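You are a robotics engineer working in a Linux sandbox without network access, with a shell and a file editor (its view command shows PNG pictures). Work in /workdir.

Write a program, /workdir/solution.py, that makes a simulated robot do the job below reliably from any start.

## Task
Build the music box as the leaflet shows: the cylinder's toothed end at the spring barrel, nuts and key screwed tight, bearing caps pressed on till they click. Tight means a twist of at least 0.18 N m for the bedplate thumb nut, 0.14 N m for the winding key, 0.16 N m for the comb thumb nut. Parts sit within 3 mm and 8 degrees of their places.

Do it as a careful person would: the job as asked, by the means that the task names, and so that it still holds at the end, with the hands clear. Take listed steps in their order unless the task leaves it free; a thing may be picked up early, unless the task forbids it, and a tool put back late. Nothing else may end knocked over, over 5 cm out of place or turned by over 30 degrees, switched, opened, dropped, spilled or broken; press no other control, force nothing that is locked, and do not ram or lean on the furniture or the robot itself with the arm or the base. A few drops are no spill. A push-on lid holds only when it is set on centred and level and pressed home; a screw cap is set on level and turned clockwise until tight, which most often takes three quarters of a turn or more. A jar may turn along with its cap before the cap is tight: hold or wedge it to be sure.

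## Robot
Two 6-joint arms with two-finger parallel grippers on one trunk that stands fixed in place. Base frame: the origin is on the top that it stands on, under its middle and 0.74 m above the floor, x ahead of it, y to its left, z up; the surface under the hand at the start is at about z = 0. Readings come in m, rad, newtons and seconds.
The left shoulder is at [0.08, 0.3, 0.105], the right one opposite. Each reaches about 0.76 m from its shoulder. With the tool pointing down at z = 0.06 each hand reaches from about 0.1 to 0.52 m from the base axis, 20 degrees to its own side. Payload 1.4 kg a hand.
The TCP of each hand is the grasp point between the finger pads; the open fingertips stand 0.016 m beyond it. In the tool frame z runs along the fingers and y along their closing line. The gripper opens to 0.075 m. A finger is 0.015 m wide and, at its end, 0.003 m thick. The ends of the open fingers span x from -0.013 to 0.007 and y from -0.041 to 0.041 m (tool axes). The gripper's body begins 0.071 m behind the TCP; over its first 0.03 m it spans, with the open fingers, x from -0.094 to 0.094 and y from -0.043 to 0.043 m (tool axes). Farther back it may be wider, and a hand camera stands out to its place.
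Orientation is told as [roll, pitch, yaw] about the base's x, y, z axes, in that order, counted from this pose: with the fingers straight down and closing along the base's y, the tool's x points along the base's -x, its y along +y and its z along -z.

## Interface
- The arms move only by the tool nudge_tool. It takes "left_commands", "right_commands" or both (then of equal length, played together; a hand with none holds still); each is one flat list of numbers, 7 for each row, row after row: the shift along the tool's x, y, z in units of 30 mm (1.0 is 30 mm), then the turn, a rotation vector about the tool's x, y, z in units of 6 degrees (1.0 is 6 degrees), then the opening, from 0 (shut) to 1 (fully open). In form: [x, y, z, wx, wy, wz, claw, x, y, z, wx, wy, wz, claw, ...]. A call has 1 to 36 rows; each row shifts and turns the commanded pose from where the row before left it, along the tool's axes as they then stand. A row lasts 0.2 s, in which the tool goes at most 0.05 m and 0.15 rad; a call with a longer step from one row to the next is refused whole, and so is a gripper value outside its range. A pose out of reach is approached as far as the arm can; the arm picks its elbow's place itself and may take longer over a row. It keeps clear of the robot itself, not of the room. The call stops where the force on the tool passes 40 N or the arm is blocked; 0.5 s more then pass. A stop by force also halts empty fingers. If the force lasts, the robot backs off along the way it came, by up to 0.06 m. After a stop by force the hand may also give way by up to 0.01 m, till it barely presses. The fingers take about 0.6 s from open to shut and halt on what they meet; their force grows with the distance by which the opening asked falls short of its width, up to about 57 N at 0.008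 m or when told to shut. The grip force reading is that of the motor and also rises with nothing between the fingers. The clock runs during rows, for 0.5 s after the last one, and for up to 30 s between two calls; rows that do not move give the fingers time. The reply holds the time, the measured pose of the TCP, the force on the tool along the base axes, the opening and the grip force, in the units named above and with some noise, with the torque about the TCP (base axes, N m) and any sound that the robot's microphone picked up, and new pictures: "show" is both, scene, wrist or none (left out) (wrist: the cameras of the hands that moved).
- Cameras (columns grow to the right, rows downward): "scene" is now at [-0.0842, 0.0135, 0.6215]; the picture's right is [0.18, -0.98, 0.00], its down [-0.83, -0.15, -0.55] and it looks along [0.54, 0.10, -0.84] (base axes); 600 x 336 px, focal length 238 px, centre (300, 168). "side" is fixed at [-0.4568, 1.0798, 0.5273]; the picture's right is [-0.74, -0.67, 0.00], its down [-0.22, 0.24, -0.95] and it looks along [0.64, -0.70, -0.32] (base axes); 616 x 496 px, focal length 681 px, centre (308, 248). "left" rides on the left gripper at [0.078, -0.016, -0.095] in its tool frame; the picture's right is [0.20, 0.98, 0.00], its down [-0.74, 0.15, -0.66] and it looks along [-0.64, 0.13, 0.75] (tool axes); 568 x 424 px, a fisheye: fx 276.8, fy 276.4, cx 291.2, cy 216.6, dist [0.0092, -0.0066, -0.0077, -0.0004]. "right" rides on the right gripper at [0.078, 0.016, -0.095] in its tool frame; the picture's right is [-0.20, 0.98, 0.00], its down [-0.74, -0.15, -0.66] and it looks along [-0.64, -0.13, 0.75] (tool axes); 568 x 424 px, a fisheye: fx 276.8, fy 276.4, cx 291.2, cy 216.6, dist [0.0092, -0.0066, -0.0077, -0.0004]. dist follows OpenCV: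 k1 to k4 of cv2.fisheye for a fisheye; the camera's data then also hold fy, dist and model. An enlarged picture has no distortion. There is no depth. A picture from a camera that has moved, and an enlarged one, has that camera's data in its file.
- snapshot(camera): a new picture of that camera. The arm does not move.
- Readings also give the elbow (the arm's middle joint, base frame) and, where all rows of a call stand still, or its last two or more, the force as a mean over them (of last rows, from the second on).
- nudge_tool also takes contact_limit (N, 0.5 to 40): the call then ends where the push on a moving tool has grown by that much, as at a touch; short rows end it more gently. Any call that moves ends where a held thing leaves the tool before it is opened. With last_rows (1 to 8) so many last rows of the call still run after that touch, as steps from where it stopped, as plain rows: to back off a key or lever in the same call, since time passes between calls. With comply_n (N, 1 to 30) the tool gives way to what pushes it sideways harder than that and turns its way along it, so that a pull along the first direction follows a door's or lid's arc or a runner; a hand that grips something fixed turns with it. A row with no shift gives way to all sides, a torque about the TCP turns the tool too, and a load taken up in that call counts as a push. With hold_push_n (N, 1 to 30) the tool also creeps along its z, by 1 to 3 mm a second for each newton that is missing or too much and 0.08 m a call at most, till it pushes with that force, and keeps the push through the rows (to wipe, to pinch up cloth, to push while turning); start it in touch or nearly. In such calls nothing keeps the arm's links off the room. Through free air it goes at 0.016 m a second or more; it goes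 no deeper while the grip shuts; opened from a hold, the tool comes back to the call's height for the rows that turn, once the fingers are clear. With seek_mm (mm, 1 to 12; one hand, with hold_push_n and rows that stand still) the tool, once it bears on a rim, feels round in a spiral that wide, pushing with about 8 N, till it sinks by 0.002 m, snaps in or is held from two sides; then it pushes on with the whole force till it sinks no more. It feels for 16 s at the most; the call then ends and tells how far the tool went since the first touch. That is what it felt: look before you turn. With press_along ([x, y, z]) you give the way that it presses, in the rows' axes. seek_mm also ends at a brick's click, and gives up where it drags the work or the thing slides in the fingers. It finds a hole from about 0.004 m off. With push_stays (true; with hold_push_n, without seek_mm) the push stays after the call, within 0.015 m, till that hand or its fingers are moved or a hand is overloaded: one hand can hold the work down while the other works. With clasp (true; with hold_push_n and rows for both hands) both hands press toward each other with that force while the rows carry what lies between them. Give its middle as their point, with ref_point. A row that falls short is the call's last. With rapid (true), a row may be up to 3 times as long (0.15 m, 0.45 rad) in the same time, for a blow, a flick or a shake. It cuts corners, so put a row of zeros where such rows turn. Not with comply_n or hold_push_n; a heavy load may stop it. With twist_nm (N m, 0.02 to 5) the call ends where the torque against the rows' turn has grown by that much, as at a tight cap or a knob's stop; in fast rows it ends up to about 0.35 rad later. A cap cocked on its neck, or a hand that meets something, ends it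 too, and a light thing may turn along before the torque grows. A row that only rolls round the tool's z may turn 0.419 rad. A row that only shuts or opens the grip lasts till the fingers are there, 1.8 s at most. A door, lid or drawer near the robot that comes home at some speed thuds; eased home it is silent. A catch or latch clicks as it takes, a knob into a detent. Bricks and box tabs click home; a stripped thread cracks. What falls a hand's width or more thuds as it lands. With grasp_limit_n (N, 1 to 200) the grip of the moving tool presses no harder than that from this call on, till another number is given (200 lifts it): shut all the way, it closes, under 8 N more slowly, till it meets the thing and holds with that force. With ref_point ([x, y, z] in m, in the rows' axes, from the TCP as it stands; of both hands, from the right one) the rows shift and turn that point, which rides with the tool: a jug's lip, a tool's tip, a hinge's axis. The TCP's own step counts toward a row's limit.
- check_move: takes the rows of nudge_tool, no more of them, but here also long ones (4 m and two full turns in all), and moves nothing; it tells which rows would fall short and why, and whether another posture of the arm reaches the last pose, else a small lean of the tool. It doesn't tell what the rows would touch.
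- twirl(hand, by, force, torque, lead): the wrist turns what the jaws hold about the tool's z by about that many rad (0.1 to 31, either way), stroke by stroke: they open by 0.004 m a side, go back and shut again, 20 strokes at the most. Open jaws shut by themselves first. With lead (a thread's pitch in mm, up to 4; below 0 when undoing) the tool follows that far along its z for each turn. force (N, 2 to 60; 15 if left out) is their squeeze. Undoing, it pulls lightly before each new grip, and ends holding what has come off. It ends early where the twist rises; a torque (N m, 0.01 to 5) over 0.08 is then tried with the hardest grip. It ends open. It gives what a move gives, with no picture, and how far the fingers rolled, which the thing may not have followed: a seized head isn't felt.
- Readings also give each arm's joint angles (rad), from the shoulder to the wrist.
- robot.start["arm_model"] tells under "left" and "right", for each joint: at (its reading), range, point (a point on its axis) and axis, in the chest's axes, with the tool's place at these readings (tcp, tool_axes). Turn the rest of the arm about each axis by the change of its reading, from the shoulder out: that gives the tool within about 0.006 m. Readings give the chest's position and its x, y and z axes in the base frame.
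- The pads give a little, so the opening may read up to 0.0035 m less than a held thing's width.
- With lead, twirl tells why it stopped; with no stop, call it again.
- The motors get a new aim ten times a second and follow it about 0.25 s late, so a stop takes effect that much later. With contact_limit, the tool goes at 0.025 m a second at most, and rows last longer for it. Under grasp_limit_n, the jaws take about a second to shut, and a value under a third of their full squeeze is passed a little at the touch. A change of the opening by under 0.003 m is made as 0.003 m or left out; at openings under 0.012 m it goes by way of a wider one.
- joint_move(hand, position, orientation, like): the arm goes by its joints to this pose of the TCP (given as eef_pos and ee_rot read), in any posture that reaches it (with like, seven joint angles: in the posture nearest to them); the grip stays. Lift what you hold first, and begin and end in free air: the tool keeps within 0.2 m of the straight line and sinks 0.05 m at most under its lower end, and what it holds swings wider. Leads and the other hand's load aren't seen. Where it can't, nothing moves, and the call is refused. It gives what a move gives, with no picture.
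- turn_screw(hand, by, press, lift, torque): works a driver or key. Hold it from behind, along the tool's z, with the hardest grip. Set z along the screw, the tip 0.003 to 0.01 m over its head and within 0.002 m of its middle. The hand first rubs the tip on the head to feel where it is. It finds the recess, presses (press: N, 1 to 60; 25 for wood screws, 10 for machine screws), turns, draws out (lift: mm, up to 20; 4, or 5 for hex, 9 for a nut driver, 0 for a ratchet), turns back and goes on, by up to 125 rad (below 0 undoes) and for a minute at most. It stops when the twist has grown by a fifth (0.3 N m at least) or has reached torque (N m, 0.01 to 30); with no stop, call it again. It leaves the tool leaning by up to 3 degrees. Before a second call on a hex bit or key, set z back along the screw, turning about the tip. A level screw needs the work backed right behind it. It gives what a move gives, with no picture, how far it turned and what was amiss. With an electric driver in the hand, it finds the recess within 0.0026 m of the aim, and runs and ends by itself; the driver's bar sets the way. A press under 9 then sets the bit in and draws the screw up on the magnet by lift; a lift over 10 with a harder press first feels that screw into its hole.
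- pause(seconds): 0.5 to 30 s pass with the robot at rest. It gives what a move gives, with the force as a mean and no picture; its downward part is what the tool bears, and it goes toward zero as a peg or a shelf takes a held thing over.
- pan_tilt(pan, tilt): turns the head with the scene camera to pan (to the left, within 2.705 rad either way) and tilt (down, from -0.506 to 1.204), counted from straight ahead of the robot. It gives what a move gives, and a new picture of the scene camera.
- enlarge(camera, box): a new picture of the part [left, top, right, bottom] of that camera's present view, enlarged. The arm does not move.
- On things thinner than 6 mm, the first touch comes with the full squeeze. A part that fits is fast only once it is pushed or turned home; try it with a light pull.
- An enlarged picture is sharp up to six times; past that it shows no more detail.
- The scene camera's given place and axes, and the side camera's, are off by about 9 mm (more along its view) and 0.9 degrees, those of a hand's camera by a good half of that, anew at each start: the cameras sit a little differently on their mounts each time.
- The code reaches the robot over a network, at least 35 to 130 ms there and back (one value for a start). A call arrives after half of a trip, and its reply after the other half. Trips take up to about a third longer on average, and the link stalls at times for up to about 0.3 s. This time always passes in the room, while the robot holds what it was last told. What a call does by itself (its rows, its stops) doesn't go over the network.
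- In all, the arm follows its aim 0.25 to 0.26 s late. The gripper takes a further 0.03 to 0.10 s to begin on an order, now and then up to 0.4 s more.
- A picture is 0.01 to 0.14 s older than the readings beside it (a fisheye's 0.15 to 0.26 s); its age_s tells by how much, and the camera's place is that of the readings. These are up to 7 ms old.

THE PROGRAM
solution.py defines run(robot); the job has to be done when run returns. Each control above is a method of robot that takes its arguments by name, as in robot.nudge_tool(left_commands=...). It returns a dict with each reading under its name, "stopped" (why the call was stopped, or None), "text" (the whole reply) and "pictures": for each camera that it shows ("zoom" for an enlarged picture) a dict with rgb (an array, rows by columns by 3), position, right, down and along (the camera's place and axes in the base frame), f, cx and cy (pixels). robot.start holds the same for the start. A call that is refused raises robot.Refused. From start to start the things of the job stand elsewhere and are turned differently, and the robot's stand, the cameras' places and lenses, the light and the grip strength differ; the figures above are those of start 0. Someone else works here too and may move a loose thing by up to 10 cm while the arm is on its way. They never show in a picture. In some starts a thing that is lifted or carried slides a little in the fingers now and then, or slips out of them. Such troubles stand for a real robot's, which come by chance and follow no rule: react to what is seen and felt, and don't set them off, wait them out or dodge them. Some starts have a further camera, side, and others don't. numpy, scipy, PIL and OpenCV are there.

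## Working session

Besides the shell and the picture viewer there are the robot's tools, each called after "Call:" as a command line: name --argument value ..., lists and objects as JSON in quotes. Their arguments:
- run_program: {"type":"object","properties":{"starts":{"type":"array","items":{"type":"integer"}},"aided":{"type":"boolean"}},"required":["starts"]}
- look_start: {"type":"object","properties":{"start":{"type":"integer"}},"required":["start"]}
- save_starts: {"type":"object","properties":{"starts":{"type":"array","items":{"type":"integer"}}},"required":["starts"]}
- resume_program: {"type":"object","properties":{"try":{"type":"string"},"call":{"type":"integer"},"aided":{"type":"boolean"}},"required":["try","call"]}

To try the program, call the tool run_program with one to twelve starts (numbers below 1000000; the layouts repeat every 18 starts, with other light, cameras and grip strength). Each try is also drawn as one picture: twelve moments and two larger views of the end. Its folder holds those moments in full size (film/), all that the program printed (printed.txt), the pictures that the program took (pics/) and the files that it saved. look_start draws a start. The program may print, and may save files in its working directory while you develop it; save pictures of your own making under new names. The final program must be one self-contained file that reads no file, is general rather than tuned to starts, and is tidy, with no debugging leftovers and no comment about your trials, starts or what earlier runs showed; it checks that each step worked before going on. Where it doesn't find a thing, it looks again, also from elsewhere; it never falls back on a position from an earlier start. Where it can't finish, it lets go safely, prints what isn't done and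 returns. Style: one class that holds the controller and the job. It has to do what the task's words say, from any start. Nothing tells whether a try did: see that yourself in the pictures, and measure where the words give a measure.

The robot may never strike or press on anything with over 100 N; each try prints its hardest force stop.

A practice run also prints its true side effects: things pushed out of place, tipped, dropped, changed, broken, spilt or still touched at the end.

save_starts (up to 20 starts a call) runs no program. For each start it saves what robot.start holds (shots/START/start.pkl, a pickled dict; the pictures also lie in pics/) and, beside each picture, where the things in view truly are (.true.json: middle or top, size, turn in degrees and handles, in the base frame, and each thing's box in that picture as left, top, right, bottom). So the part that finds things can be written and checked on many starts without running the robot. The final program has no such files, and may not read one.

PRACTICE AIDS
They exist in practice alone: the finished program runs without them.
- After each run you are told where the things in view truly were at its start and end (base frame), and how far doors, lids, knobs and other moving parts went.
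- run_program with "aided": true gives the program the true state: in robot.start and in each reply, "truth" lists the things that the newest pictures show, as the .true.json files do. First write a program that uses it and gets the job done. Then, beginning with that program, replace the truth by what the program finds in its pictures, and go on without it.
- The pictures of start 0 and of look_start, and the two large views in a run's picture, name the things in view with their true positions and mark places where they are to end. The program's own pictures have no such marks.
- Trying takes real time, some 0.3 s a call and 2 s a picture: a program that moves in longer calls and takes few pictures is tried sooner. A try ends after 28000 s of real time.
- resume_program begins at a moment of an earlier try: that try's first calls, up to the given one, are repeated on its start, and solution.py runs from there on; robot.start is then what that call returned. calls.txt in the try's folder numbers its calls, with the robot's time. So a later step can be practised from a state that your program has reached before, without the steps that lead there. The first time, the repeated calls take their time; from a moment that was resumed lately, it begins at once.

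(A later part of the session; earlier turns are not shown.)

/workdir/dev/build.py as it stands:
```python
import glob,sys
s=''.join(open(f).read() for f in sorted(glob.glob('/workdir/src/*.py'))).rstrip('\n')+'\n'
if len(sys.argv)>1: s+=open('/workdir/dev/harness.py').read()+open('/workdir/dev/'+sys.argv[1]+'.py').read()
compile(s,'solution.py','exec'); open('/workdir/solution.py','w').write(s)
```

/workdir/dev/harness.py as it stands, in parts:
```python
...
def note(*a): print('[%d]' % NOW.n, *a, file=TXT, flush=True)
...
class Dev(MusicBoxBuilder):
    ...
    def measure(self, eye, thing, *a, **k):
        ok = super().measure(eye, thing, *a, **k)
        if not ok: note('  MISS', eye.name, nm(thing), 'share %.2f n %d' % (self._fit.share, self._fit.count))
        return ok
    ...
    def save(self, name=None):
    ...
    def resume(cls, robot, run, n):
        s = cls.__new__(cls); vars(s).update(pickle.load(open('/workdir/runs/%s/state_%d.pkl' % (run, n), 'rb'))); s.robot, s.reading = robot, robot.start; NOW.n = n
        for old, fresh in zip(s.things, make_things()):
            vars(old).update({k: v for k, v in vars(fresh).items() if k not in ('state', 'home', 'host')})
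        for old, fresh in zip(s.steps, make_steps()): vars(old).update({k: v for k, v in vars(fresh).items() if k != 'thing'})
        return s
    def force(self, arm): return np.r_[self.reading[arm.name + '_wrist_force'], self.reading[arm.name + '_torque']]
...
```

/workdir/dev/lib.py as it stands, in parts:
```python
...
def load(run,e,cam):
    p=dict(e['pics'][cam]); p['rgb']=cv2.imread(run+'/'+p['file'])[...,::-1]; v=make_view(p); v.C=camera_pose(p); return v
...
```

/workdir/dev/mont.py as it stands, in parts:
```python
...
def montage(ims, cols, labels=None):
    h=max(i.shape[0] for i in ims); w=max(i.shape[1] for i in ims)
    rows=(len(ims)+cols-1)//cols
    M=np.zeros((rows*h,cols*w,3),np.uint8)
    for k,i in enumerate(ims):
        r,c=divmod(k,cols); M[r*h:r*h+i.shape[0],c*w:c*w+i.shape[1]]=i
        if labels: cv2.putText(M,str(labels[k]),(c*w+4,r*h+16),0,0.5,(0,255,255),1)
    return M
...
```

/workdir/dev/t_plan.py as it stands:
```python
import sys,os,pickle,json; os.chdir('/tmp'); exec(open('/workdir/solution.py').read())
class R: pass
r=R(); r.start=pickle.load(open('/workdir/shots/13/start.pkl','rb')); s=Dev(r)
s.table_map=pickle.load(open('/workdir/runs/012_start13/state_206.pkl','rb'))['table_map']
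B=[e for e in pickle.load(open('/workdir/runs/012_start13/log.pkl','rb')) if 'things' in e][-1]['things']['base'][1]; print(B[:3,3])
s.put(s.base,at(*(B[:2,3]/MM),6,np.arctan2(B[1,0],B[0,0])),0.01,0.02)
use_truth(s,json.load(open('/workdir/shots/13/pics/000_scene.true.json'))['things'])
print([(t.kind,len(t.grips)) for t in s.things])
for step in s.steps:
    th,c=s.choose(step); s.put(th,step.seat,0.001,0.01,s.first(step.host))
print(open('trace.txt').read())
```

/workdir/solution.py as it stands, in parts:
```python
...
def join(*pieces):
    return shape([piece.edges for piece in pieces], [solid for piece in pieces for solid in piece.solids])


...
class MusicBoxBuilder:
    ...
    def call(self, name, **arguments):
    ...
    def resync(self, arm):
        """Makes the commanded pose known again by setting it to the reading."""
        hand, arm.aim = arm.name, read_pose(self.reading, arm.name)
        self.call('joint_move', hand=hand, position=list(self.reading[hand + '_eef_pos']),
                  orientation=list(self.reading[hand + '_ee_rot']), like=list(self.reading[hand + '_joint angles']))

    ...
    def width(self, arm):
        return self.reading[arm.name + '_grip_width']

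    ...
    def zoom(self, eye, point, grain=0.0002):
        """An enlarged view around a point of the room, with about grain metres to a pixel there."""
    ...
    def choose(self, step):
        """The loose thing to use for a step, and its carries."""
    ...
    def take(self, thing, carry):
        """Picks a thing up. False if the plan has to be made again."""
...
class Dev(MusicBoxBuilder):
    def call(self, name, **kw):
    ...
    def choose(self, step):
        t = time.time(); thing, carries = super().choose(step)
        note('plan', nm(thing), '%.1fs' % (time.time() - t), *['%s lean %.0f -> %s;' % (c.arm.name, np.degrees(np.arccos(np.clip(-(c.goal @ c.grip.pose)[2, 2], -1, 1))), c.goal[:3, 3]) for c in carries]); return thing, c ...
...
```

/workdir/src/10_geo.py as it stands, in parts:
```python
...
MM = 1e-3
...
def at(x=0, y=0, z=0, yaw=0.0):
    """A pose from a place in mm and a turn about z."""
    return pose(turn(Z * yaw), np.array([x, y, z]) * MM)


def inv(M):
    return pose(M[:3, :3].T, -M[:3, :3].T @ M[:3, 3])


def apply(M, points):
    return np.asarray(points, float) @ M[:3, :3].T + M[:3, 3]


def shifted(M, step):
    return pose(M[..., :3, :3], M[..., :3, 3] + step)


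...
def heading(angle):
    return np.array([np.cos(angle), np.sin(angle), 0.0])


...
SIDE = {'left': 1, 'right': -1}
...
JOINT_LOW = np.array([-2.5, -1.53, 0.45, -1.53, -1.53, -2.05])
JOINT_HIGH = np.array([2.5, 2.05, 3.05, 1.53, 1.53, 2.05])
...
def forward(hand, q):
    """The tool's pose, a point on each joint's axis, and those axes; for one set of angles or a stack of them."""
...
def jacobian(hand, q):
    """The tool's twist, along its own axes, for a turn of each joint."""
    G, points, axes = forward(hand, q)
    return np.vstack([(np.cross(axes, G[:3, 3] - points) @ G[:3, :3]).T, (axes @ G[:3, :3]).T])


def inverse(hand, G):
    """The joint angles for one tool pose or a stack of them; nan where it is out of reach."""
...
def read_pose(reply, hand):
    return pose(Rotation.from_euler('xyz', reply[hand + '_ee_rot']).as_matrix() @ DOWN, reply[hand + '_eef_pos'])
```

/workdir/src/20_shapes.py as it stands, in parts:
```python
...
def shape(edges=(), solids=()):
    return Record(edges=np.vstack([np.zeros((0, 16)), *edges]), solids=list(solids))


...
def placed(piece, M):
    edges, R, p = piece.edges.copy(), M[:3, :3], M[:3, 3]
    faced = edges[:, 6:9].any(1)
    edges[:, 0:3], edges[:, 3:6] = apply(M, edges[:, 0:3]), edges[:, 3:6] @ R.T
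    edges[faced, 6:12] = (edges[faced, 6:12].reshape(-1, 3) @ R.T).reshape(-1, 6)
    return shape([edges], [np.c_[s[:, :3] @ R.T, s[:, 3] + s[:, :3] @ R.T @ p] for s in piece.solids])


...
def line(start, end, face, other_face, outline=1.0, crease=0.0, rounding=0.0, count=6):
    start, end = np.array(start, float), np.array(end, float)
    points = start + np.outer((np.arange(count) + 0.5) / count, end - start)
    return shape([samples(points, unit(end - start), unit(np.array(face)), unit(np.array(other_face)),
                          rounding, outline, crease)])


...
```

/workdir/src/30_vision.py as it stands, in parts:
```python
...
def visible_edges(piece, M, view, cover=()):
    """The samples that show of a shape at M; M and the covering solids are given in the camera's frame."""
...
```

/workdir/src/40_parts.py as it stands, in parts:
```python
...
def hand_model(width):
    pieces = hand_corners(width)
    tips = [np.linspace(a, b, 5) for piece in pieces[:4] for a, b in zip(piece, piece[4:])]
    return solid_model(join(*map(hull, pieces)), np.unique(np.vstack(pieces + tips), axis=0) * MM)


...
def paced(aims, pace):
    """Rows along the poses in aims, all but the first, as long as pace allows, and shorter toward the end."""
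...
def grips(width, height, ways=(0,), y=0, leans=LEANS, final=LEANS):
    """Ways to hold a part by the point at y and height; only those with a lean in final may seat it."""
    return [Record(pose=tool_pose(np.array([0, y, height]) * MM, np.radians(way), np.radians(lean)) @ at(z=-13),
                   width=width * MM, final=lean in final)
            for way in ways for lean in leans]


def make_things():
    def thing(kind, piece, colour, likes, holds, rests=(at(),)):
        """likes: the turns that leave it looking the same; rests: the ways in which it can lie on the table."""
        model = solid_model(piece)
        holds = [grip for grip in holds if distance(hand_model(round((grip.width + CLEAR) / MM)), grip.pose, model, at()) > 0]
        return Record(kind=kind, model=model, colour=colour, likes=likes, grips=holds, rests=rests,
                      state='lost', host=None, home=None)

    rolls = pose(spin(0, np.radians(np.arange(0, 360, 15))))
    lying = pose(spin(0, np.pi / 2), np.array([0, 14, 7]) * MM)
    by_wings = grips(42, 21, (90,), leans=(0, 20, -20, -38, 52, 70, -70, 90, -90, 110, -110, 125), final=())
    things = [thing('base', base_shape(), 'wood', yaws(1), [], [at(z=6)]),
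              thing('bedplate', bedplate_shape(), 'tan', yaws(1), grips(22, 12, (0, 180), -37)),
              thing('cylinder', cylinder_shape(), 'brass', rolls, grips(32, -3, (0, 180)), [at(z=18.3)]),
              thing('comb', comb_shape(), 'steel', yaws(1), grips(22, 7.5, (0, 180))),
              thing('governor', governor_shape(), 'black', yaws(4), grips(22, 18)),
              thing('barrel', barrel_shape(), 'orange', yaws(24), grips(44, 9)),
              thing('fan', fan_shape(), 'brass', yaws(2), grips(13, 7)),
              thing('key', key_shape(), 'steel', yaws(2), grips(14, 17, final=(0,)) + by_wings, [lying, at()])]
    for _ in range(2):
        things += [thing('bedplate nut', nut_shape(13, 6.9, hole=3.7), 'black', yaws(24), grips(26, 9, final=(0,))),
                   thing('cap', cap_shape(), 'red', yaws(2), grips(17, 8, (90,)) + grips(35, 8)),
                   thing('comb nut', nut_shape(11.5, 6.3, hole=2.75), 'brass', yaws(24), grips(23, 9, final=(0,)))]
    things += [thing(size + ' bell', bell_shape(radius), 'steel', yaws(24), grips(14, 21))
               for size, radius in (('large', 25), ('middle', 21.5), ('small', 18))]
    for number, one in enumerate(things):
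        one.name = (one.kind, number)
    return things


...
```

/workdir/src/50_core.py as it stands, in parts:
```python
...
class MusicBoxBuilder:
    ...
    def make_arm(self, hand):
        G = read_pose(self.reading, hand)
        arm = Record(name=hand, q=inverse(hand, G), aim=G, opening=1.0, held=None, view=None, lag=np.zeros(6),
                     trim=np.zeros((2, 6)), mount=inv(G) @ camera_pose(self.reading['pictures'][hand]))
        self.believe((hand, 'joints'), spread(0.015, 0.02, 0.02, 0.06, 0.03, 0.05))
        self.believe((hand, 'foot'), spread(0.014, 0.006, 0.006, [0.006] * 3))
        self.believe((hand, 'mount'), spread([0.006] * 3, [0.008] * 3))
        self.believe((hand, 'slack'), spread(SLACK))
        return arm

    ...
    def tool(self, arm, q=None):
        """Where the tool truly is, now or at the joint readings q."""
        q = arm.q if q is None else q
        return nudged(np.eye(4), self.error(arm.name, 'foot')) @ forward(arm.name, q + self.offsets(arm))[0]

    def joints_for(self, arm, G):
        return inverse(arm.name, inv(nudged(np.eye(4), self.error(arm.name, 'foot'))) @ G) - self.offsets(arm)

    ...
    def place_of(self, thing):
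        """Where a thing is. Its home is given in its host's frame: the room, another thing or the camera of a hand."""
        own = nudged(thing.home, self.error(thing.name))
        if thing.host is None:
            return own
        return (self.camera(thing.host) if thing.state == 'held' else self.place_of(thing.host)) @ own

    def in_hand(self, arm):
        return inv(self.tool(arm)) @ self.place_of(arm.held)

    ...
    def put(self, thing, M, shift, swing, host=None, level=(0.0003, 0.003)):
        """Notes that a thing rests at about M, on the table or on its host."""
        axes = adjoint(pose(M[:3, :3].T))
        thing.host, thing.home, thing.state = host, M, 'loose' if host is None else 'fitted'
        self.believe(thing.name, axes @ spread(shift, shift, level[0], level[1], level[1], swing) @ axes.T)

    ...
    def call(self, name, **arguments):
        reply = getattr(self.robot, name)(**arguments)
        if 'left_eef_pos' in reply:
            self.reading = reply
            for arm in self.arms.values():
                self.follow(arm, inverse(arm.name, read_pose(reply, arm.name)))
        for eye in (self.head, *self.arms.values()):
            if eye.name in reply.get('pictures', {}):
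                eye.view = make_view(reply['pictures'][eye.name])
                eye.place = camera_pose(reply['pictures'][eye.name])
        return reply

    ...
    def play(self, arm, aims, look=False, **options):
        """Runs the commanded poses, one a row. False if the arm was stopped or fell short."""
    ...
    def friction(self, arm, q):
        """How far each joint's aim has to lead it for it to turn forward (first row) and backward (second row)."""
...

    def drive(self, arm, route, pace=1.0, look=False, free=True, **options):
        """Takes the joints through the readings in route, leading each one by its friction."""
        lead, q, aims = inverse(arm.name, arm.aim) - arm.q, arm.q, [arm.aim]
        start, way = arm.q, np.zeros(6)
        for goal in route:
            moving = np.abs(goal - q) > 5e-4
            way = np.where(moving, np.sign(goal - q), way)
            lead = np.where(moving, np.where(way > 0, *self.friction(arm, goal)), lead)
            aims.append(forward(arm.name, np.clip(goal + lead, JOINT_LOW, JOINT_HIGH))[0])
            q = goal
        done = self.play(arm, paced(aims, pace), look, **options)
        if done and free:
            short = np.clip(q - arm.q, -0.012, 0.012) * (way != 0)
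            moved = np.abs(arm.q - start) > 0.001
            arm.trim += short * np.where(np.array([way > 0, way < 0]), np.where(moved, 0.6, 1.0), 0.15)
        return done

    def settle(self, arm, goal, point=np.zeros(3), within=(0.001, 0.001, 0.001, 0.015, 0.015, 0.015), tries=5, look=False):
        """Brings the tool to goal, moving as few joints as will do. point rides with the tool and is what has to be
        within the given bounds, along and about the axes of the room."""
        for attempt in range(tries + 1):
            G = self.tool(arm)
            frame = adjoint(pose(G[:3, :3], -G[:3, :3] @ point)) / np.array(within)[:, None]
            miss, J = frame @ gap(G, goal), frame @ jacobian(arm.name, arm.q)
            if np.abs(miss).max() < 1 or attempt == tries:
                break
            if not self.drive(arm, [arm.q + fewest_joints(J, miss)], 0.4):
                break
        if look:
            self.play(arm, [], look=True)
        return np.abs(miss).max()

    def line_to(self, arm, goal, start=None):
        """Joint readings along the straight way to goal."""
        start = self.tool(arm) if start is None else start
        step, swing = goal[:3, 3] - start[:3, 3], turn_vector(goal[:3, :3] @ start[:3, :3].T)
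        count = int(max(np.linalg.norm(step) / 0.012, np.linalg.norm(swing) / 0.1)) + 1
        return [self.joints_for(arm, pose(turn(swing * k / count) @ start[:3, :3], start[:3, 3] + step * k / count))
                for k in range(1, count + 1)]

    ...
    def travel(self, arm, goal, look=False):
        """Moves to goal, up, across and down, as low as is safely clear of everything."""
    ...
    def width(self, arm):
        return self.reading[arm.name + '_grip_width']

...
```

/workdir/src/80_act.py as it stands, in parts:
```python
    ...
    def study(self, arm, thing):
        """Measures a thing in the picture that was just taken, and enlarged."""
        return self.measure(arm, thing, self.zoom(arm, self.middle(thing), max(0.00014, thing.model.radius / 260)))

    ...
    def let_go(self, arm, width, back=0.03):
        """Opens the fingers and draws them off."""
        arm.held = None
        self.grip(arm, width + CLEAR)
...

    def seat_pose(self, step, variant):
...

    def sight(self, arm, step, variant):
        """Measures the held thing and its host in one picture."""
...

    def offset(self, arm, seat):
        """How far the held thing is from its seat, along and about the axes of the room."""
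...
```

```bash
cd /workdir && cat runs/014_start13/trace.txt; cat > dev/show.py <<'E'
"""show.py run n1 n2 ... [-k kinds] : pictures of those calls with model overlays"""
from lib import *
run=sorted(glob.glob('/workdir/runs/%s*'%sys.argv[1]))[0]; log={e['n']:e for e in pickle.load(open(run+'/log.pkl','rb'))}; T={t.name:t for t in make_things()}; ims=[]; raw='-r' in sys.argv
size=int(os.environ.get('S',568))
for n in [int(a) for a in sys.argv[2:] if a.isdigit()]:
    e=log[n]
    for c in e['pics']:
        v=load(run,e,c); k=n
        while c=='zoom' and not [x for x in log[k]['pics'] if x!='zoom']: k-=1
        eye=e['kw']['camera'] if c=='zoom' else c
        if eye not in e['cam']: continue
        last=log[max(j for j in log if j<=n and 'left_eef_pos' in log[j])]
        items=[(T[a].model,inv(e['cam'][eye])@M) for a,(st,M) in e['things'].items()]
        cov=placed(hand_model(round(last[eye+'_grip_width']*1e3)),inv(e['mount'][eye])).solids[:-1] if eye in SIDE else []
        im=np.ascontiguousarray(v.rgb[...,::-1])
        for j,(p,M) in enumerate([] if raw else items):
            S=visible_edges(p,M,v,cov+[x for i,(q,N) in enumerate(items) if i!=j for x in placed(q,N).solids])
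            for (u,w),d in zip(S.pixels-0.5,S.across): cv2.line(im,(int(16*(u-d[1]*1.5)),int(16*(w+d[0]*1.5))),(int(16*(u+d[1]*1.5)),int(16*(w-d[0]*1.5))),[(0,0,255),(255,255,0),(255,0,255),(0,255,255)][j%4],1,cv2.LINE_AA,4)
        if eye in SIDE: im=np.ascontiguousarray(im[::-1,::-1])
        im=cv2.resize(im,None,fx=size/im.shape[1],fy=size/im.shape[1],interpolation=cv2.INTER_AREA)
        cv2.putText(im,str(n),(4,16),0,0.55,(255,255,255),2); ims.append(im)
cv2.imwrite('/workdir/dev/m1.png',montage(ims,int(os.environ.get('C',3))))
E
cat dev/mont.py | head -14
```

```text
[5]   see r fingers 0.97 n238 s1.1 [-3.4  2.6  3.5 -3.8 -2.3 -3.2]
[5]   see r base#0 0.89 n186 s0.9 [  5.1 -15.3  -1.1 -19.7  15.8  -5. ]
[6]   see r fingers 0.92 n126 s0.6 [-0.2 -0.   0.1 -1.6  0.  -1.6]
[6]   see r base#0 0.78 n172 s1.4 [-0.6  2.   0.9 -2.9  3.7  3.3]
[7]   see r fingers 0.99 n126 s0.3 [ 0.  -0.   0.  -0.4 -1.7 -1.2]
[7]   see r base#0 0.80 n199 s2.4 [-3.2  1.5 -3.9 -6.5  9.8  7.2]
[9]   see r fingers 0.95 n240 s0.2 [ 0.   0.  -0.  -0.4 -0.5  0.5]
[9]   see r base#0 0.86 n186 s1.2 [ 1.1  0.3 -0.7  2.3  0.2 -0.3]
[10]   see r fingers 0.91 n126 s0.4 [-0.  -0.1  0.  -0.5 -0.6 -2.2]
[10]   see r base#0 0.84 n199 s1.4 [-1.3  1.4 -0.8 -0.6  0.7  2.8]
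[11]   see r fingers 0.91 n126 s0.4 [-0.1 -0.   0.  -0.6  0.  -0.8]
[11]   see r base#0 0.86 n172 s0.7 [-0.5  0.2  0.2  2.2  0.  -1. ]
[11] errors [ -3.46  15.98   1.19 -50.89   8.27  10.82] [-9.34 -0.32  3.43 -4.31 -3.61 -0.89] [-4.89 -2.32  2.78 -0.37  5.15  2.2 ]
[14]   see l fingers 0.95 n240 s1.4 [ 1.3 -1.7  4.4 -4.4  9.6 -2.1]
[14]   see l base#0 0.86 n165 s1.2 [  2.3 -10.1   6.4 -39.1 -37.1  24.5]
[15]   see l fingers 0.94 n126 s0.8 [-0.1  0.   0.1  1.4  3.9 -2.8]
[15]   see l base#0 0.87 n170 s1.2 [-1.8 -1.  -0.  -1.3 12.5 -1.9]
[16]   see l fingers 0.92 n126 s0.6 [-0.  -0.1  0.  -2.8  0.9 -2.2]
[16]   see l base#0 0.82 n148 s1.4 [ -0.   -3.5   0.8 -10.9  -7.3  -2.7]
[18]   see l fingers 0.96 n241 s0.4 [ 0.   0.   0.   0.6  1.1 -0.4]
[18]   see l base#0 0.88 n153 s1.1 [-0.4 -0.7 -1.  -1.4  3.6  1.7]
[19]   see l fingers 0.91 n126 s0.3 [-0.  -0.   0.  -0.4  0.9 -1.1]
[19]   see l base#0 0.88 n172 s0.6 [-0.3 -0.7  0.1 -1.2 -0.8 -0.5]
[20]   see l fingers 0.94 n126 s0.4 [-0.   0.  -0.   1.9  1.2 -1.1]
[20]   see l base#0 0.88 n234 s0.9 [-0.3 -0.5 -0.4 -1.   4.5  1.3]
[20] errors [  8.02   5.14   7.89  31.74  -0.1  -41.94] [ 7.71 -1.33  0.6   4.02 -0.45  0.73] [ 0.53 -5.36  0.82 -5.48  7.4   5.05]
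[20] CHECKPOINT calibrated clock 51.0 real 38
[20] plan bedplate#1 0.0s left lean 0 -> [0.38 0.08 0.03];
[20] F [ 3.7  -1.6   1.5   0.09  0.07  0.06]
[22]   see l bedplate#1 0.91 n561 s1.7 [-3.1  5.4 -1.1  7.2  7.8  1.9]
[24]   see l bedplate#1 0.94 n533 s0.9 [-0.1  0.5  0.4  2.9  0.9  1.1]
[25]   settle 1 calls 0.5 [-0.1  0.2  1.5]
[26]   settle 0 calls 0.4 [-0.4 -0.1 -0.5]
[29]   see l bedplate#1 0.93 n338 s0.9 [-0.  -1.1  0.8  1.3 -1.8 -0.8]
[29] took True 0.0217 [ 0.2  -0.1  -7.8   0.16  0.04 -0.05] [  9.04 -43.29 999.02   4.74] [396.5   78.13   5.53]
[29] CHECKPOINT took clock 61.6 real 49
import sys, cv2, numpy as np
def montage(ims, cols, labels=None):
    h=max(i.shape[0] for i in ims); w=max(i.shape[1] for i in ims)
    rows=(len(ims)+cols-1)//cols
    M=np.zeros((rows*h,cols*w,3),np.uint8)
    for k,i in enumerate(ims):
        r,c=divmod(k,cols); M[r*h:r*h+i.shape[0],c*w:c*w+i.shape[1]]=i
        if labels: cv2.putText(M,str(labels[k]),(c*w+4,r*h+16),0,0.5,(0,255,255),1)
    return M
if __name__=='__main__':
    out=sys.argv[1]; cols=int(sys.argv[2]); sc=float(sys.argv[3])
    fs=sys.argv[4:]
    ims=[cv2.resize(cv2.imread(f),None,fx=sc,fy=sc,interpolation=cv2.INTER_AREA if sc<1 else cv2.INTER_CUBIC) for f in fs]
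    cv2.imwrite(out,montage(ims,cols,['/'.join(f.split('/')[-3:]).replace('/pics','') for f in fs]))
```

```bash
cd /workdir && cat > dev/a17.py <<'E'
from lib import *
log=pickle.load(open('runs/014_start13/log.pkl','rb')); L=[];T=[]
for e in log[2:]:
    if e['name']!='nudge_tool': continue
    for h in SIDE:
        G=read_pose(e,h); q=inverse(h,G); lead=inverse(h,e['aim'][h])-q; R=G[:3,:3]
        tau=jacobian(h,q).T@np.r_[R.T@e[h+'_wrist_force'],R.T@e[h+'_torque']]; L.append(lead); T.append(tau)
        if h=='left' and e['n']>23: print(e['n'],lead*1e3,tau,e['left_wrist_force'],e['left_torque'])
L=np.array(L);T=np.array(T)
for j in range(6): k,b=np.polyfit(L[:,j],T[:,j],1); print(j,k,b,np.std(T[:,j]-k*L[:,j]-b))
E
python3 dev/a17.py; python3 dev/show.py 014 24 28 29 && echo ok
```

```text
25 [  6.61  15.33  -7.64  13.6   11.55 -11.57] [-0.35 -0.68 -0.19  0.29 -0.12  0.01] [-1.0, -1.1, 2.2] [-0.07, 0.04, -0.03]
26 [  5.19 -14.93 -43.35  69.36  20.17  13.06] [-0.07 -0.72 -0.48  0.04  0.17 -0.08] [0.0, 0.0, 2.2] [0.07, 0.08, -0.07]
27 [  6.27  15.89  15.8  -13.4  -11.02  12.9 ] [-0.45 -1.88 -1.54 -0.    0.18 -0.1 ] [1.4, -0.8, 6.0] [0.03, 0.39, -0.03]
28 [  5.74  18.98  42.9  -84.6   -0.28  13.32] [-0.1   2.75  1.87 -0.   -0.19 -0.06] [0.2, -0.1, -7.8] [0.16, 0.04, -0.05]
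0 0.11075408483433229 -0.046735875108913694 0.27280525323293897
1 -1.4620755446597102 -0.13357554754121 0.6846669278383087
2 3.9837746819698943 -0.6471311294624601 1.2325262217757103
3 -3.9711074736221534 -0.4910274264712334 0.8751063289451874
4 -0.10236236722248374 -0.021343903771439583 0.11674684840815965
5 0.058765688347601236 -0.007217242868561831 0.1245843209378345
ok
```

```bash
cd /workdir && sed -i "s/for e in log\[2:\]:/for e,nx in zip(log[2:],log[3:]):/; s/e\['aim'\]/nx['aim']/" dev/a17.py && python3 dev/a17.py
```

```text
25 [  6.61  15.33  19.93 -20.43  11.55  15.98] [-0.35 -0.68 -0.19  0.29 -0.12  0.01] [-1.0, -1.1, 2.2] [-0.07, 0.04, -0.03]
26 [  5.81  15.99  17.82 -18.67  -9.19  15.29] [-0.07 -0.72 -0.48  0.04  0.17 -0.08] [0.0, 0.0, 2.2] [0.07, 0.08, -0.07]
27 [  6.27  15.89  15.8  -13.4  -11.02  12.9 ] [-0.45 -1.88 -1.54 -0.    0.18 -0.1 ] [1.4, -0.8, 6.0] [0.03, 0.39, -0.03]
28 [  5.87 -50.38 -39.85  11.2   -0.28  13.18] [-0.1   2.75  1.87 -0.   -0.19 -0.06] [0.2, -0.1, -7.8] [0.16, 0.04, -0.05]
0 -27.323876594406645 -0.011671094242991339 0.22950363387522935
1 0.9803911117181341 -0.12422064099336087 0.7157368815683248
2 -93.32142138619356 -0.19267646827895699 0.6634474936746382
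3 68.6396567618331 0.20748813177902628 0.6597974081406306
4 2.0307464551304855 -0.03372899793468983 0.11864890405881932
5 -6.987038819222668 0.016823379027773436 0.09431412293038545
```

View /workdir/dev/m1.png

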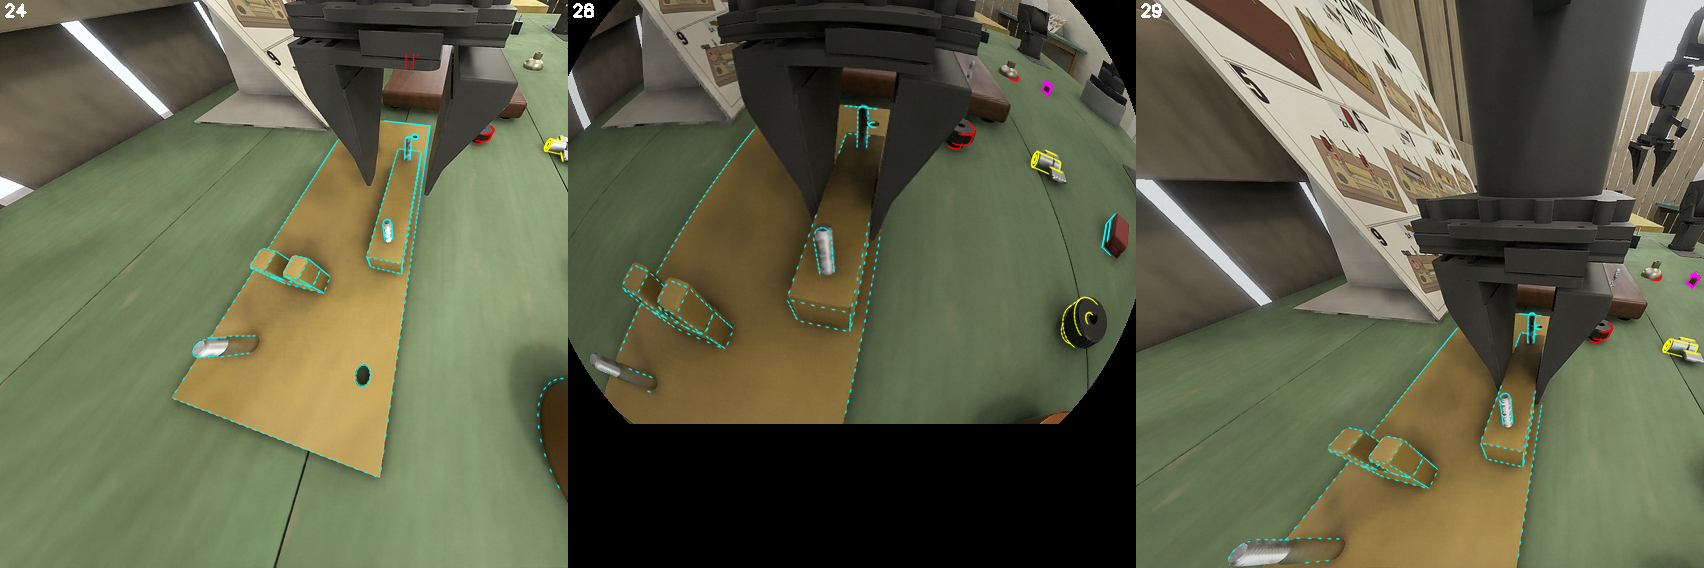

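```bash
cd /workdir && python3 - <<'E'
s=open('src/50_core.py').read()
a=s.index('    def drive'); b=s.index('    def settle')
s=s[:a]+'''    def sag(self, arm, q):
        """How far each joint's aim has to lead it to bear what the hand holds."""
        if not arm.held:
            return np.zeros(6)
        G, points, axes = forward(arm.name, q)
        centre = apply(G @ self.in_hand(arm), arm.held.model.middle)
        return np.cross(axes, centre - points)[:, 2] * arm.held.weight / STIFFNESS

    def drive(self, arm, route, pace=1.0, look=False, free=True, **options):
        """Takes the joints through the readings in route, leading each one by its friction and its load."""
        lead, q, aims = inverse(arm.name, arm.aim) - arm.q - arm.sag, arm.q, [arm.aim]
        start, way = arm.q, np.zeros(6)
        for goal in route:
            moving = np.abs(goal - q) > 5e-4
            way = np.where(moving, np.sign(goal - q), way)
            lead, arm.sag = np.where(moving, np.where(way > 0, *self.friction(arm, goal)), lead), self.sag(arm, goal)
            aims.append(forward(arm.name, np.clip(goal + lead + arm.sag, JOINT_LOW, JOINT_HIGH))[0])
            q = goal
        done = self.play(arm, paced(aims, pace), look, **options)
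        if done and free:
            short = np.clip(q - arm.q, -0.012, 0.012) * (way != 0)
            moved = np.abs(arm.q - start) > 0.001
            arm.trim += short * np.where(np.array([way > 0, way < 0]), np.where(moved, 0.6, 1.0), 0.15)
        return done

'''+s[b:]
s=s.replace("trim=np.zeros((2, 6)),","trim=np.zeros((2, 6)), sag=np.zeros(6),")
open('src/50_core.py','w').write(s)
s=open('src/40_parts.py').read()
s=s.replace("SLACK =","STIFFNESS = np.array([80.0, 80, 80, 10, 10, 10])\nSLACK =")
s=s.replace("rests=(at(),)):","rests=(at(),), weight=0.0):").replace("rests=rests,\n","rests=rests, weight=weight,\n").replace("grips(22, 12, (0, 180), -37))","grips(22, 12, (0, 180), -37), weight=8.0)")
open('src/40_parts.py','w').write(s)
E
cat >> src/80_act.py <<'E'

    def lever(self, arm):
        """How far the TCP sinks for a turn of the shoulder."""
        G, points, _ = forward(arm.name, arm.q)
        return (G[:3, 3] - points[1]) @ heading(arm.q[0])

    def line_up(self, arm, step, variant):
        """Holds the part just over its seat, so that the shoulder alone will lower it into the mouth."""
        size = arm.held.model.radius
        within = np.r_[0.0005, 0.0005, 0.0012, [min(0.02, 0.002 / size)] * 2, 0.0007 / size]
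        if len(arm.held.likes) > 8 and arm.held.kind != 'cylinder' or step.free:
            within[5] = 0.05
        for attempt in range(5):
            if not self.sight(arm, step, variant):
                return False
            inside = self.in_hand(arm)
            q = self.joints_for(arm, shifted(self.seat_pose(step, variant), Z * (step.depth - 0.001)) @ inv(inside))
            goal = self.tool(arm, q - np.eye(6)[1] * 0.005 / self.lever(arm))
            before = arm.q
            self.settle(arm, goal, inside[:3, 3], within)
            if attempt and np.abs(arm.q - before).max() < 0.008:
                return True
            self.play(arm, [], look=True)
        return True
E
cat > dev/x_b.py <<'E'
def probe(s,arm,step,variant,extra=0.006,inc=0.003):
    seat=lambda: s.seat_pose(step,variant); off=lambda: s.offset(arm,seat())*1e3
    note('hover',off(),s.force(arm))
    q0=arm.q.copy(); e2=np.eye(6)[1]/s.lever(arm)
    for k in (0.003,0.006,0.009,0.012):
        s.drive(arm,[np.r_[arm.q[0],(q0+e2*k)[1],arm.q[2:]]],0.3,free=False); note(' J2',k,off(),s.force(arm))
def descend(s,arm,step,variant,to,inc=0.003):
    seat=s.seat_pose(step,variant); off=lambda: s.offset(arm,seat)*1e3; z=off()[2]*MM; lat=off()*MM*[1,1,0,0,0,0]
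    while z>to:
        z-=inc; s.drive(arm,[s.joints_for(arm,shifted(seat,lat[:3]+Z*z)@inv(s.in_hand(arm)))],0.3,free=False); note(' down %.1f'%(z*1e3),off(),s.force(arm))
def run(robot):
    s = Dev.resume(robot,'014_start13',29)
    try:
        for a in s.arms.values(): a.sag=np.zeros(6)
        step=s.steps[0]; arm=s.arms['left']; v=0
        s.drive(arm,s.line_to(arm,shifted(s.tool(arm),0.02*Z)),0.4,free=False); note('F',s.force(arm),s.place_of(arm.held)[2]*1e3)
        s.travel(arm,shifted(s.seat_pose(step,v),Z*(step.depth+0.012))@inv(s.in_hand(arm)),look=True); note('over',s.offset(arm,s.seat_pose(step,v))*1e3,s.force(arm),arm.trim*1e3)
        note('lined',s.line_up(arm,step,v)); s.save('lined')
        probe(s,arm,step,v); descend(s,arm,step,v,-0.014)
        s.play(arm,[],look=True); s.sight(arm,step,v); note('end',s.offset(arm,s.seat_pose(step,v))*1e3)
        th=arm.held; M=inv(s.place_of(s.base))@s.place_of(th); s.put(th,M,0.001,0.005,s.base,(0.001,0.003)); s.let_go(arm,0.022)
        s.study(arm,th); s.measure(arm,s.base); note('rel',(inv(s.place_of(s.base))@s.place_of(th))[:3]*1e3)
        s.save('bed')
    finally: s.save()
E
python3 dev/build.py x_b
```

```text
(no output)
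```

Call:
resume_program --try "014_start13" --call 29 --aided true

```text
start 13: the program ran to its end; ended at 98 s after 32 calls; force stops 0; side effects: none; picture: runs/015_start13/film.png
truly, at the start (base frame, m): bedplate middle [0.47, 0.385, 0.026], turned -90.0 degrees; spring barrel middle [0.325, 0.488, 0.012], turned -151.0 degrees; pinned cylinder middle [0.495, -0.203, 0.018], turned -83.0 degrees; steel comb middle [0.388, -0.162, 0.006], turned -110.0 degrees; governor middle [0.208, -0.264, 0.024], turned 76.0 degrees; governor fan middle [0.156, 0.028, 0.007], turned -105.0 degrees; large bell middle [0.313, -0.282, 0.013], turned -112.0 degrees; middle bell middle [0.593, -0.409, 0.013], turned -107.0 degrees; small bell middle [0.228, 0.009, 0.013], turned 158.0 degrees; bedplate thumb nut middle [0.358, 0.271, 0.009], turned 93.0 degrees; bedplate thumb nut middle [0.291, 0.421, 0.009], turned -2.0 degrees; winding key middle [0.269, 0.277, 0.007], turned -102.0 degrees; bearing cap middle [0.216, 0.346, 0.008], turned -38.0 degrees; bearing cap middle [0.171, 0.442, 0.008], turned -92.0 degrees; comb thumb nut middle [0.411, -0.312, 0.009], turned 144.0 degrees; comb thumb nut middle [0.409, -0.422, 0.009], turned 104.0 degrees
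truly, at the end (base frame, m): bedplate middle [0.375, 0.08, 0.055], turned -90.0 degrees; spring barrel middle [0.325, 0.488, 0.012], turned -151.0 degrees; pinned cylinder middle [0.495, -0.203, 0.018], turned -83.0 degrees; steel comb middle [0.388, -0.162, 0.006], turned -110.0 degrees; governor middle [0.208, -0.264, 0.024], turned 76.0 degrees; governor fan middle [0.156, 0.028, 0.007], turned -105.0 degrees; large bell middle [0.313, -0.282, 0.013], turned -112.0 degrees; middle bell middle [0.593, -0.409, 0.013], turned -107.0 degrees; small bell middle [0.228, 0.009, 0.013], turned 158.0 degrees; bedplate thumb nut middle [0.358, 0.271, 0.009], turned 93.0 degrees; bedplate thumb nut middle [0.291, 0.421, 0.009], turned -2.0 degrees; winding key middle [0.269, 0.277, 0.007], turned -102.0 degrees; bearing cap middle [0.216, 0.346, 0.008], turned -38.0 degrees; bearing cap middle [0.171, 0.442, 0.008], turned -92.0 degrees; comb thumb nut middle [0.411, -0.312, 0.009], turned 144.0 degrees; comb thumb nut middle [0.409, -0.422, 0.009], turned 104.0 degrees
```

```bash
cd /workdir && cat runs/015*/trace.txt
```

```text
[30] F [ 0.   -1.   -9.3  -0.05  0.07 -0.05] [  3.17  -6.64 999.97  30.53]
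[31] over [  3.58  -0.89  39.81 -24.38 -26.51  11.31] [ 0.2   0.4  -3.6  -0.03  0.25 -0.08] [[ 0.84  8.06 -0.42 -1.94  1.81 -2.7 ]
 [-0.02  0.06  3.47  3.51  2.53  3.14]]
[32]   see l base#0 0.84 n106 s1.8 [ 0.8  2.   1.1  0.8 -1.3  4.1]
[32]   see l bedplate#1 0.90 n205 s0.2 [-0.   0.  -0.   0.4  0.3  0.1]
[36]   settle 4 calls 0.5 [ 0.2  0.2 -0.5]
[38]   see l base#0 0.86 n128 s2.0 [ 0.   0.8  1.3 -1.6 -1.3  1. ]
[38]   see l bedplate#1 0.93 n214 s0.3 [-0.   0.  -0.   0.5  0.6  0.4]
[43]   settle 5 calls 0.5 [-0.  -0.2  0.6]
[43] lined True
[43] CHECKPOINT lined clock 81.2 real 57
[43] hover [  0.55  -0.76  25.44 -10.09 -11.35  -0.31] [ 0.2   0.2  -3.4   0.04  0.12 -0.03]
[44]  J2 0.003 [-0.2  -0.43 22.4  -5.58 -4.26 -0.47] [-1.2   0.7  -4.7   0.01  0.1  -0.03]
[45]  J2 0.006 [-0.61 -0.17 19.92  0.08  0.89 -0.6 ] [ 0.2   1.3  -3.8   0.02  0.08 -0.02]
[46]  J2 0.009 [-1.07  0.32 16.47  6.63  8.13 -0.72] [-0.1   0.9  -4.    0.04  0.16 -0.07]
[47]  J2 0.012 [-1.99  1.22 11.7  17.14 18.78 -0.72] [-1.5   3.5  -4.2   0.01  0.16 -0.11]
[48]  down 8.7 [-0.05  0.4   9.99 -3.36 -7.17 -0.61] [ 6.7  -5.8  -4.6  -0.03  0.19 -0.09]
[49]  down 5.7 [-0.31  0.15  6.46 -1.98 -5.86 -1.59] [-1.    0.4  -2.8   0.07  0.13 -0.02]
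[50]  down 2.7 [-0.2  -0.13  3.56 -3.94 -5.92 -1.43] [ 0.5   0.5  -3.2   0.07  0.17 -0.04]
[51]  down -0.3 [-0.04 -0.62  2.73 -4.76 -7.97 -1.35] [ 1.    0.6   0.2  -0.22  0.23 -0.02]
[52]  down -3.3 [ 0.   -0.49  2.43 -4.76 -7.98 -1.04] [ 1.2  -2.    3.9  -0.01  0.3  -0.04]
[53]  down -6.3 [ 0.3  -0.02  2.24 -4.74 -8.    0.97] [ 2.7  -4.1   6.5   0.34  0.37 -0.03]
[54]  down -9.3 [ 0.24 -0.15  1.9  -3.97 -7.36  0.55] [ 3.   -2.8   7.8  -0.04  0.49 -0.1 ]
[55]  down -12.3 [-0.2  -0.97  1.14 -5.93 -9.49 -2.12] [ 3.8  -4.6   9.4   0.22  0.49  0.05]
[56]  down -15.3 [ -0.28  -0.73   0.93  -7.73 -11.69   0.13] [ 2.2  -4.8  11.2   0.33  0.5  -0.04]
[58]   see l base#0 0.88 n134 s1.1 [-0.7 -0.1 -0.8 -1.   4.2 -1. ]
[58]   see l bedplate#1 0.92 n234 s1.0 [-0.  -0.  -0.1  1.5  2.4  0. ]
[58] end [  0.38  -0.68   1.65  -6.82 -14.65   0.96]
[61]   see l bedplate#1 0.91 n521 s2.7 [-0.7  0.3  0.1  1.8 14.8 -0.6]
[61]   see l base#0 0.85 n135 s1.6 [ 0.3 -0.1  1.  -1.2 -1.8 -0.9]
[61] rel [[999.98  -0.96  -6.41   0.62]
 [  0.9  999.96  -9.43 -19.75]
 [  6.41   9.42 999.94  23.15]]
[61] CHECKPOINT bed clock 97.7 real 78
```

```bash
cd /workdir && python3 - <<'E'
s=open('dev/x_b.py').read()
open('dev/probe.py','w').write(s[:s.index('def run')]+'''
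def bring(s,step):
    for _ in range(4):
        thing,carries=s.choose(step); step.thing=thing; c=carries[0]; arm=c.arm
        ok=s.take(thing,c); note('took',ok,s.width(arm),s.force(arm))
        if ok and c.last: break
        if ok: s.set_down(c)
    v=c.variant
    s.travel(arm,shifted(s.seat_pose(step,v),Z*(step.depth+0.012))@inv(s.in_hand(arm)),look=True)
    note('lined',s.line_up(arm,step,v)); s.cur=(arm,v); s.save('lined'); return arm,v
''')
print(open('dev/build.py').read())
E
cat > dev/build.py <<'E'
import sys,glob
s=''.join(open(f).read().rstrip('\n')+('\n\n\n' if f[-12:] and int(f.split('/')[-1][:2])<50 else '\n\n') for f in sorted(glob.glob('/workdir/src/[0-9]*.py')))
if len(sys.argv)>1:
    if 'def run(' in s: s=s[:s.index('def run(')]
    s+=''.join(open('/workdir/dev/%s.py'%n).read()+'\n' for n in ('harness','probe',sys.argv[1]))
open('/workdir/solution.py','w').write(s.rstrip('\n')+'\n'); compile(s,'s','exec')
E
cat > dev/x_c.py <<'E'
def run(robot):
    s = Dev.resume(robot,'015_start13',61)
    try:
        step=s.steps[1]; arm,v=bring(s,step)
        probe(s,arm,step,v)
        s.play(arm,[],look=True); s.sight(arm,step,v); note('end',s.offset(arm,s.seat_pose(step,v))*1e3)
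        s.save('on')
        for k in range(2):
            r=s.call('twirl',hand=arm.name,by=6.3,force=15,torque=0.25,lead=1.0); s.resync(arm); note('after',s.offset(arm,s.seat_pose(step,v))*1e3,s.force(arm),arm.q,s.reading['clock'],s.width(arm))
            s.call('snapshot',camera=arm.name); s.zoom(arm,s.seat_pose(step,v)[:3,3]+0.015*Z,0.00014)
    finally: s.save()
E
python3 dev/build.py x_c
```

```text
import glob,sys
s=''.join(open(f).read() for f in sorted(glob.glob('/workdir/src/*.py'))).rstrip('\n')+'\n'
if len(sys.argv)>1: s+=open('/workdir/dev/harness.py').read()+open('/workdir/dev/'+sys.argv[1]+'.py').read()
compile(s,'solution.py','exec'); open('/workdir/solution.py','w').write(s)
```

Call:
resume_program --try "015_start13" --call 61

```text
start 13: the program ran to its end; ended at 236 s after 38 calls; force stops 0; side effects: mb bed nut2 is still touched; picture: runs/016_start13/film.png
truly, at the start (base frame, m): bedplate middle [0.47, 0.385, 0.026], turned -90.0 degrees; spring barrel middle [0.325, 0.488, 0.012], turned -151.0 degrees; pinned cylinder middle [0.495, -0.203, 0.018], turned -83.0 degrees; steel comb middle [0.388, -0.162, 0.006], turned -110.0 degrees; governor middle [0.208, -0.264, 0.024], turned 76.0 degrees; governor fan middle [0.156, 0.028, 0.007], turned -105.0 degrees; large bell middle [0.313, -0.282, 0.013], turned -112.0 degrees; middle bell middle [0.593, -0.409, 0.013], turned -107.0 degrees; small bell middle [0.228, 0.009, 0.013], turned 158.0 degrees; bedplate thumb nut middle [0.358, 0.271, 0.009], turned 93.0 degrees; bedplate thumb nut middle [0.291, 0.421, 0.009], turned -2.0 degrees; winding key middle [0.269, 0.277, 0.007], turned -102.0 degrees; bearing cap middle [0.216, 0.346, 0.008], turned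 -38.0 degrees; bearing cap middle [0.171, 0.442, 0.008], turned -92.0 degrees; comb thumb nut middle [0.411, -0.312, 0.009], turned 144.0 degrees; comb thumb nut middle [0.409, -0.422, 0.009], turned 104.0 degrees
truly, at the end (base frame, m): bedplate middle [0.376, 0.079, 0.055], turned -90.0 degrees; spring barrel middle [0.325, 0.488, 0.012], turned -151.0 degrees; pinned cylinder middle [0.495, -0.203, 0.018], turned -83.0 degrees; steel comb middle [0.388, -0.162, 0.006], turned -110.0 degrees; governor middle [0.208, -0.264, 0.024], turned 76.0 degrees; governor fan middle [0.156, 0.028, 0.007], turned -105.0 degrees; large bell middle [0.313, -0.282, 0.013], turned -112.0 degrees; middle bell middle [0.593, -0.409, 0.013], turned -107.0 degrees; small bell middle [0.228, 0.009, 0.013], turned 158.0 degrees; bedplate thumb nut middle [0.358, 0.271, 0.009], turned 93.0 degrees; bedplate thumb nut middle [0.338, 0.18, 0.048], turned 102.0 degrees; winding key middle [0.269, 0.277, 0.007], turned -102.0 degrees; bearing cap middle [0.216, 0.346, 0.008], turned -38.0 degrees; bearing cap middle [0.171, 0.442, 0.008], turned -92.0 degrees; comb thumb nut middle [0.411, -0.312, 0.009], turned 144.0 degrees; comb thumb nut middle [0.409, -0.422, 0.009], turned 104.0 degrees
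```

```bash
cd /workdir && cat runs/016*/trace.txt
```

```text
[61] plan bedplate nut#11 0.1s left lean 0 -> [0.34 0.18 0.03];
[63]   see l bedplate nut#11 0.85 n132 s1.5 [-0.6 -1.6  1.7  6.3  6.2  0.8]
[64]   settle 1 calls 0.7 [-1.3  0.5 -1.9]
[67]   settle 2 calls 0.5 [0.1 0.6 0. ]
[70]   see l bedplate nut#11 0.77 n97 s1.6 [-0.1  1.6  0.9 12.3 10.   0. ]
[70] took True 0.0248 [-0.3   0.7  -2.6  -0.01 -0.02  0.07]
[72]   see l base#0 0.97 n37 s1.0 [-0.4 -1.  -0.3 -0.4  1.7 -3.5]
[72]   see l bedplate#1 0.82 n212 s2.1 [ 0.2  0.1 -0.7  8.6  5.9  0.7]
[72]   see l bedplate nut#11 0.80 n97 s0.3 [ 0.   0.  -0.1  2.3  2.4 -0.1]
[77]   settle 5 calls 1.0 [ 0.7 -0.4  0.5]
[79]   see l base#0 0.89 n28 s0.5 [-0.2  0.3 -0.1  0.3  0.6  1.1]
[79]   see l bedplate#1 0.85 n205 s1.8 [ 0.3 -0.2 -0.2  3.4  4.5  3.7]
[79]   see l bedplate nut#11 0.84 n97 s0.2 [ 0.  -0.   0.   0.6  2.  -0. ]
[80]   settle 1 calls 1.0 [ 0.2 -0.2  0.6]
[82]   see l base#0 0.89 n28 s0.5 [ 0.2  0.2  0.  -0.  -0.2  0.9]
[82]   see l bedplate#1 0.85 n210 s1.2 [ 0.2  0.  -0.3  2.5  2.1  1.8]
[82]   see l bedplate nut#11 0.81 n97 s0.1 [ 0.   0.   0.   0.7  1.6 -0. ]
[83]   settle 1 calls 1.0 [0.2 0.2 0.3]
[85]   see l base#0 0.93 n30 s0.8 [-0.2 -0.3  0.1 -0.4  0.  -1. ]
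[85]   see l bedplate#1 0.85 n210 s1.0 [-0.1 -0.1 -0.1  2.3  1.8  0.1]
[85]   see l bedplate nut#11 0.83 n97 s0.2 [ 0.   0.  -0.   1.4  2.1  0. ]
[85]   settle 0 calls 1.0 [0.3 0.4 0.2]
[85] lined True
[85] CHECKPOINT lined clock 129.9 real 74
[85] hover [  1.15   0.23  19.51  -1.42 -13.04 -45.35] [-1.    1.    1.1  -0.05  0.04 -0.07]
[86]  J2 0.003 [  0.26   0.16  17.47   0.32  -4.23 -45.53] [-1.1   1.3   2.   -0.01  0.06 -0.11]
[87]  J2 0.006 [  0.24   0.15  15.68   0.25   0.87 -43.59] [-2.    0.6   2.5   0.05  0.03 -0.06]
[88]  J2 0.009 [ -0.29  -0.01  11.6    3.58  14.66 -42.81] [ 0.2   0.6   2.4   0.01  0.01 -0.05]
[89]  J2 0.012 [ -0.44   0.03   8.59   4.78  21.61 -40.9 ] [-2.5  -0.3   0.4   0.07  0.08 -0.09]
[91]   MISS left base#0 share 1.00 n 14
[91]   see l bedplate#1 0.90 n163 s1.8 [-0.4  0.6 -0.8  4.2  5.1 -0.2]
[91]   see l bedplate nut#11 0.79 n97 s0.9 [ 0.  -0.  -0.2  2.4 -7.  -0.1]
[91] end [ -0.14  -0.52   7.31   5.44  22.69 -42.54]
[91] CHECKPOINT on clock 134.4 real 80
[92] TEXT fingers rolled: 3.979
[92] TEXT strokes: 5
[93] after [  -1.81    5.95   -1.06   87.35  -31.05 2081.42] [ 0.7   0.    0.9  -0.02 -0.01  0.01] [-0.55  0.08  2.02  1.06  0.03 -2.04] 204.0 0.075
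[96] STOP twirl the arm has no room for the strokes
[96] TEXT fingers rolled: 0.052
[96] TEXT strokes: 3
[96] TEXT stopped: the arm has no room for the strokes
[97] after [   3.71    4.68   -1.84  107.29  -71.32 2063.24] [-0.1   0.8   1.2  -0.28 -0.16 -0.08] [-0.57  0.12  1.99  1.07  0.07 -2.04] 235.6 0.0246
```

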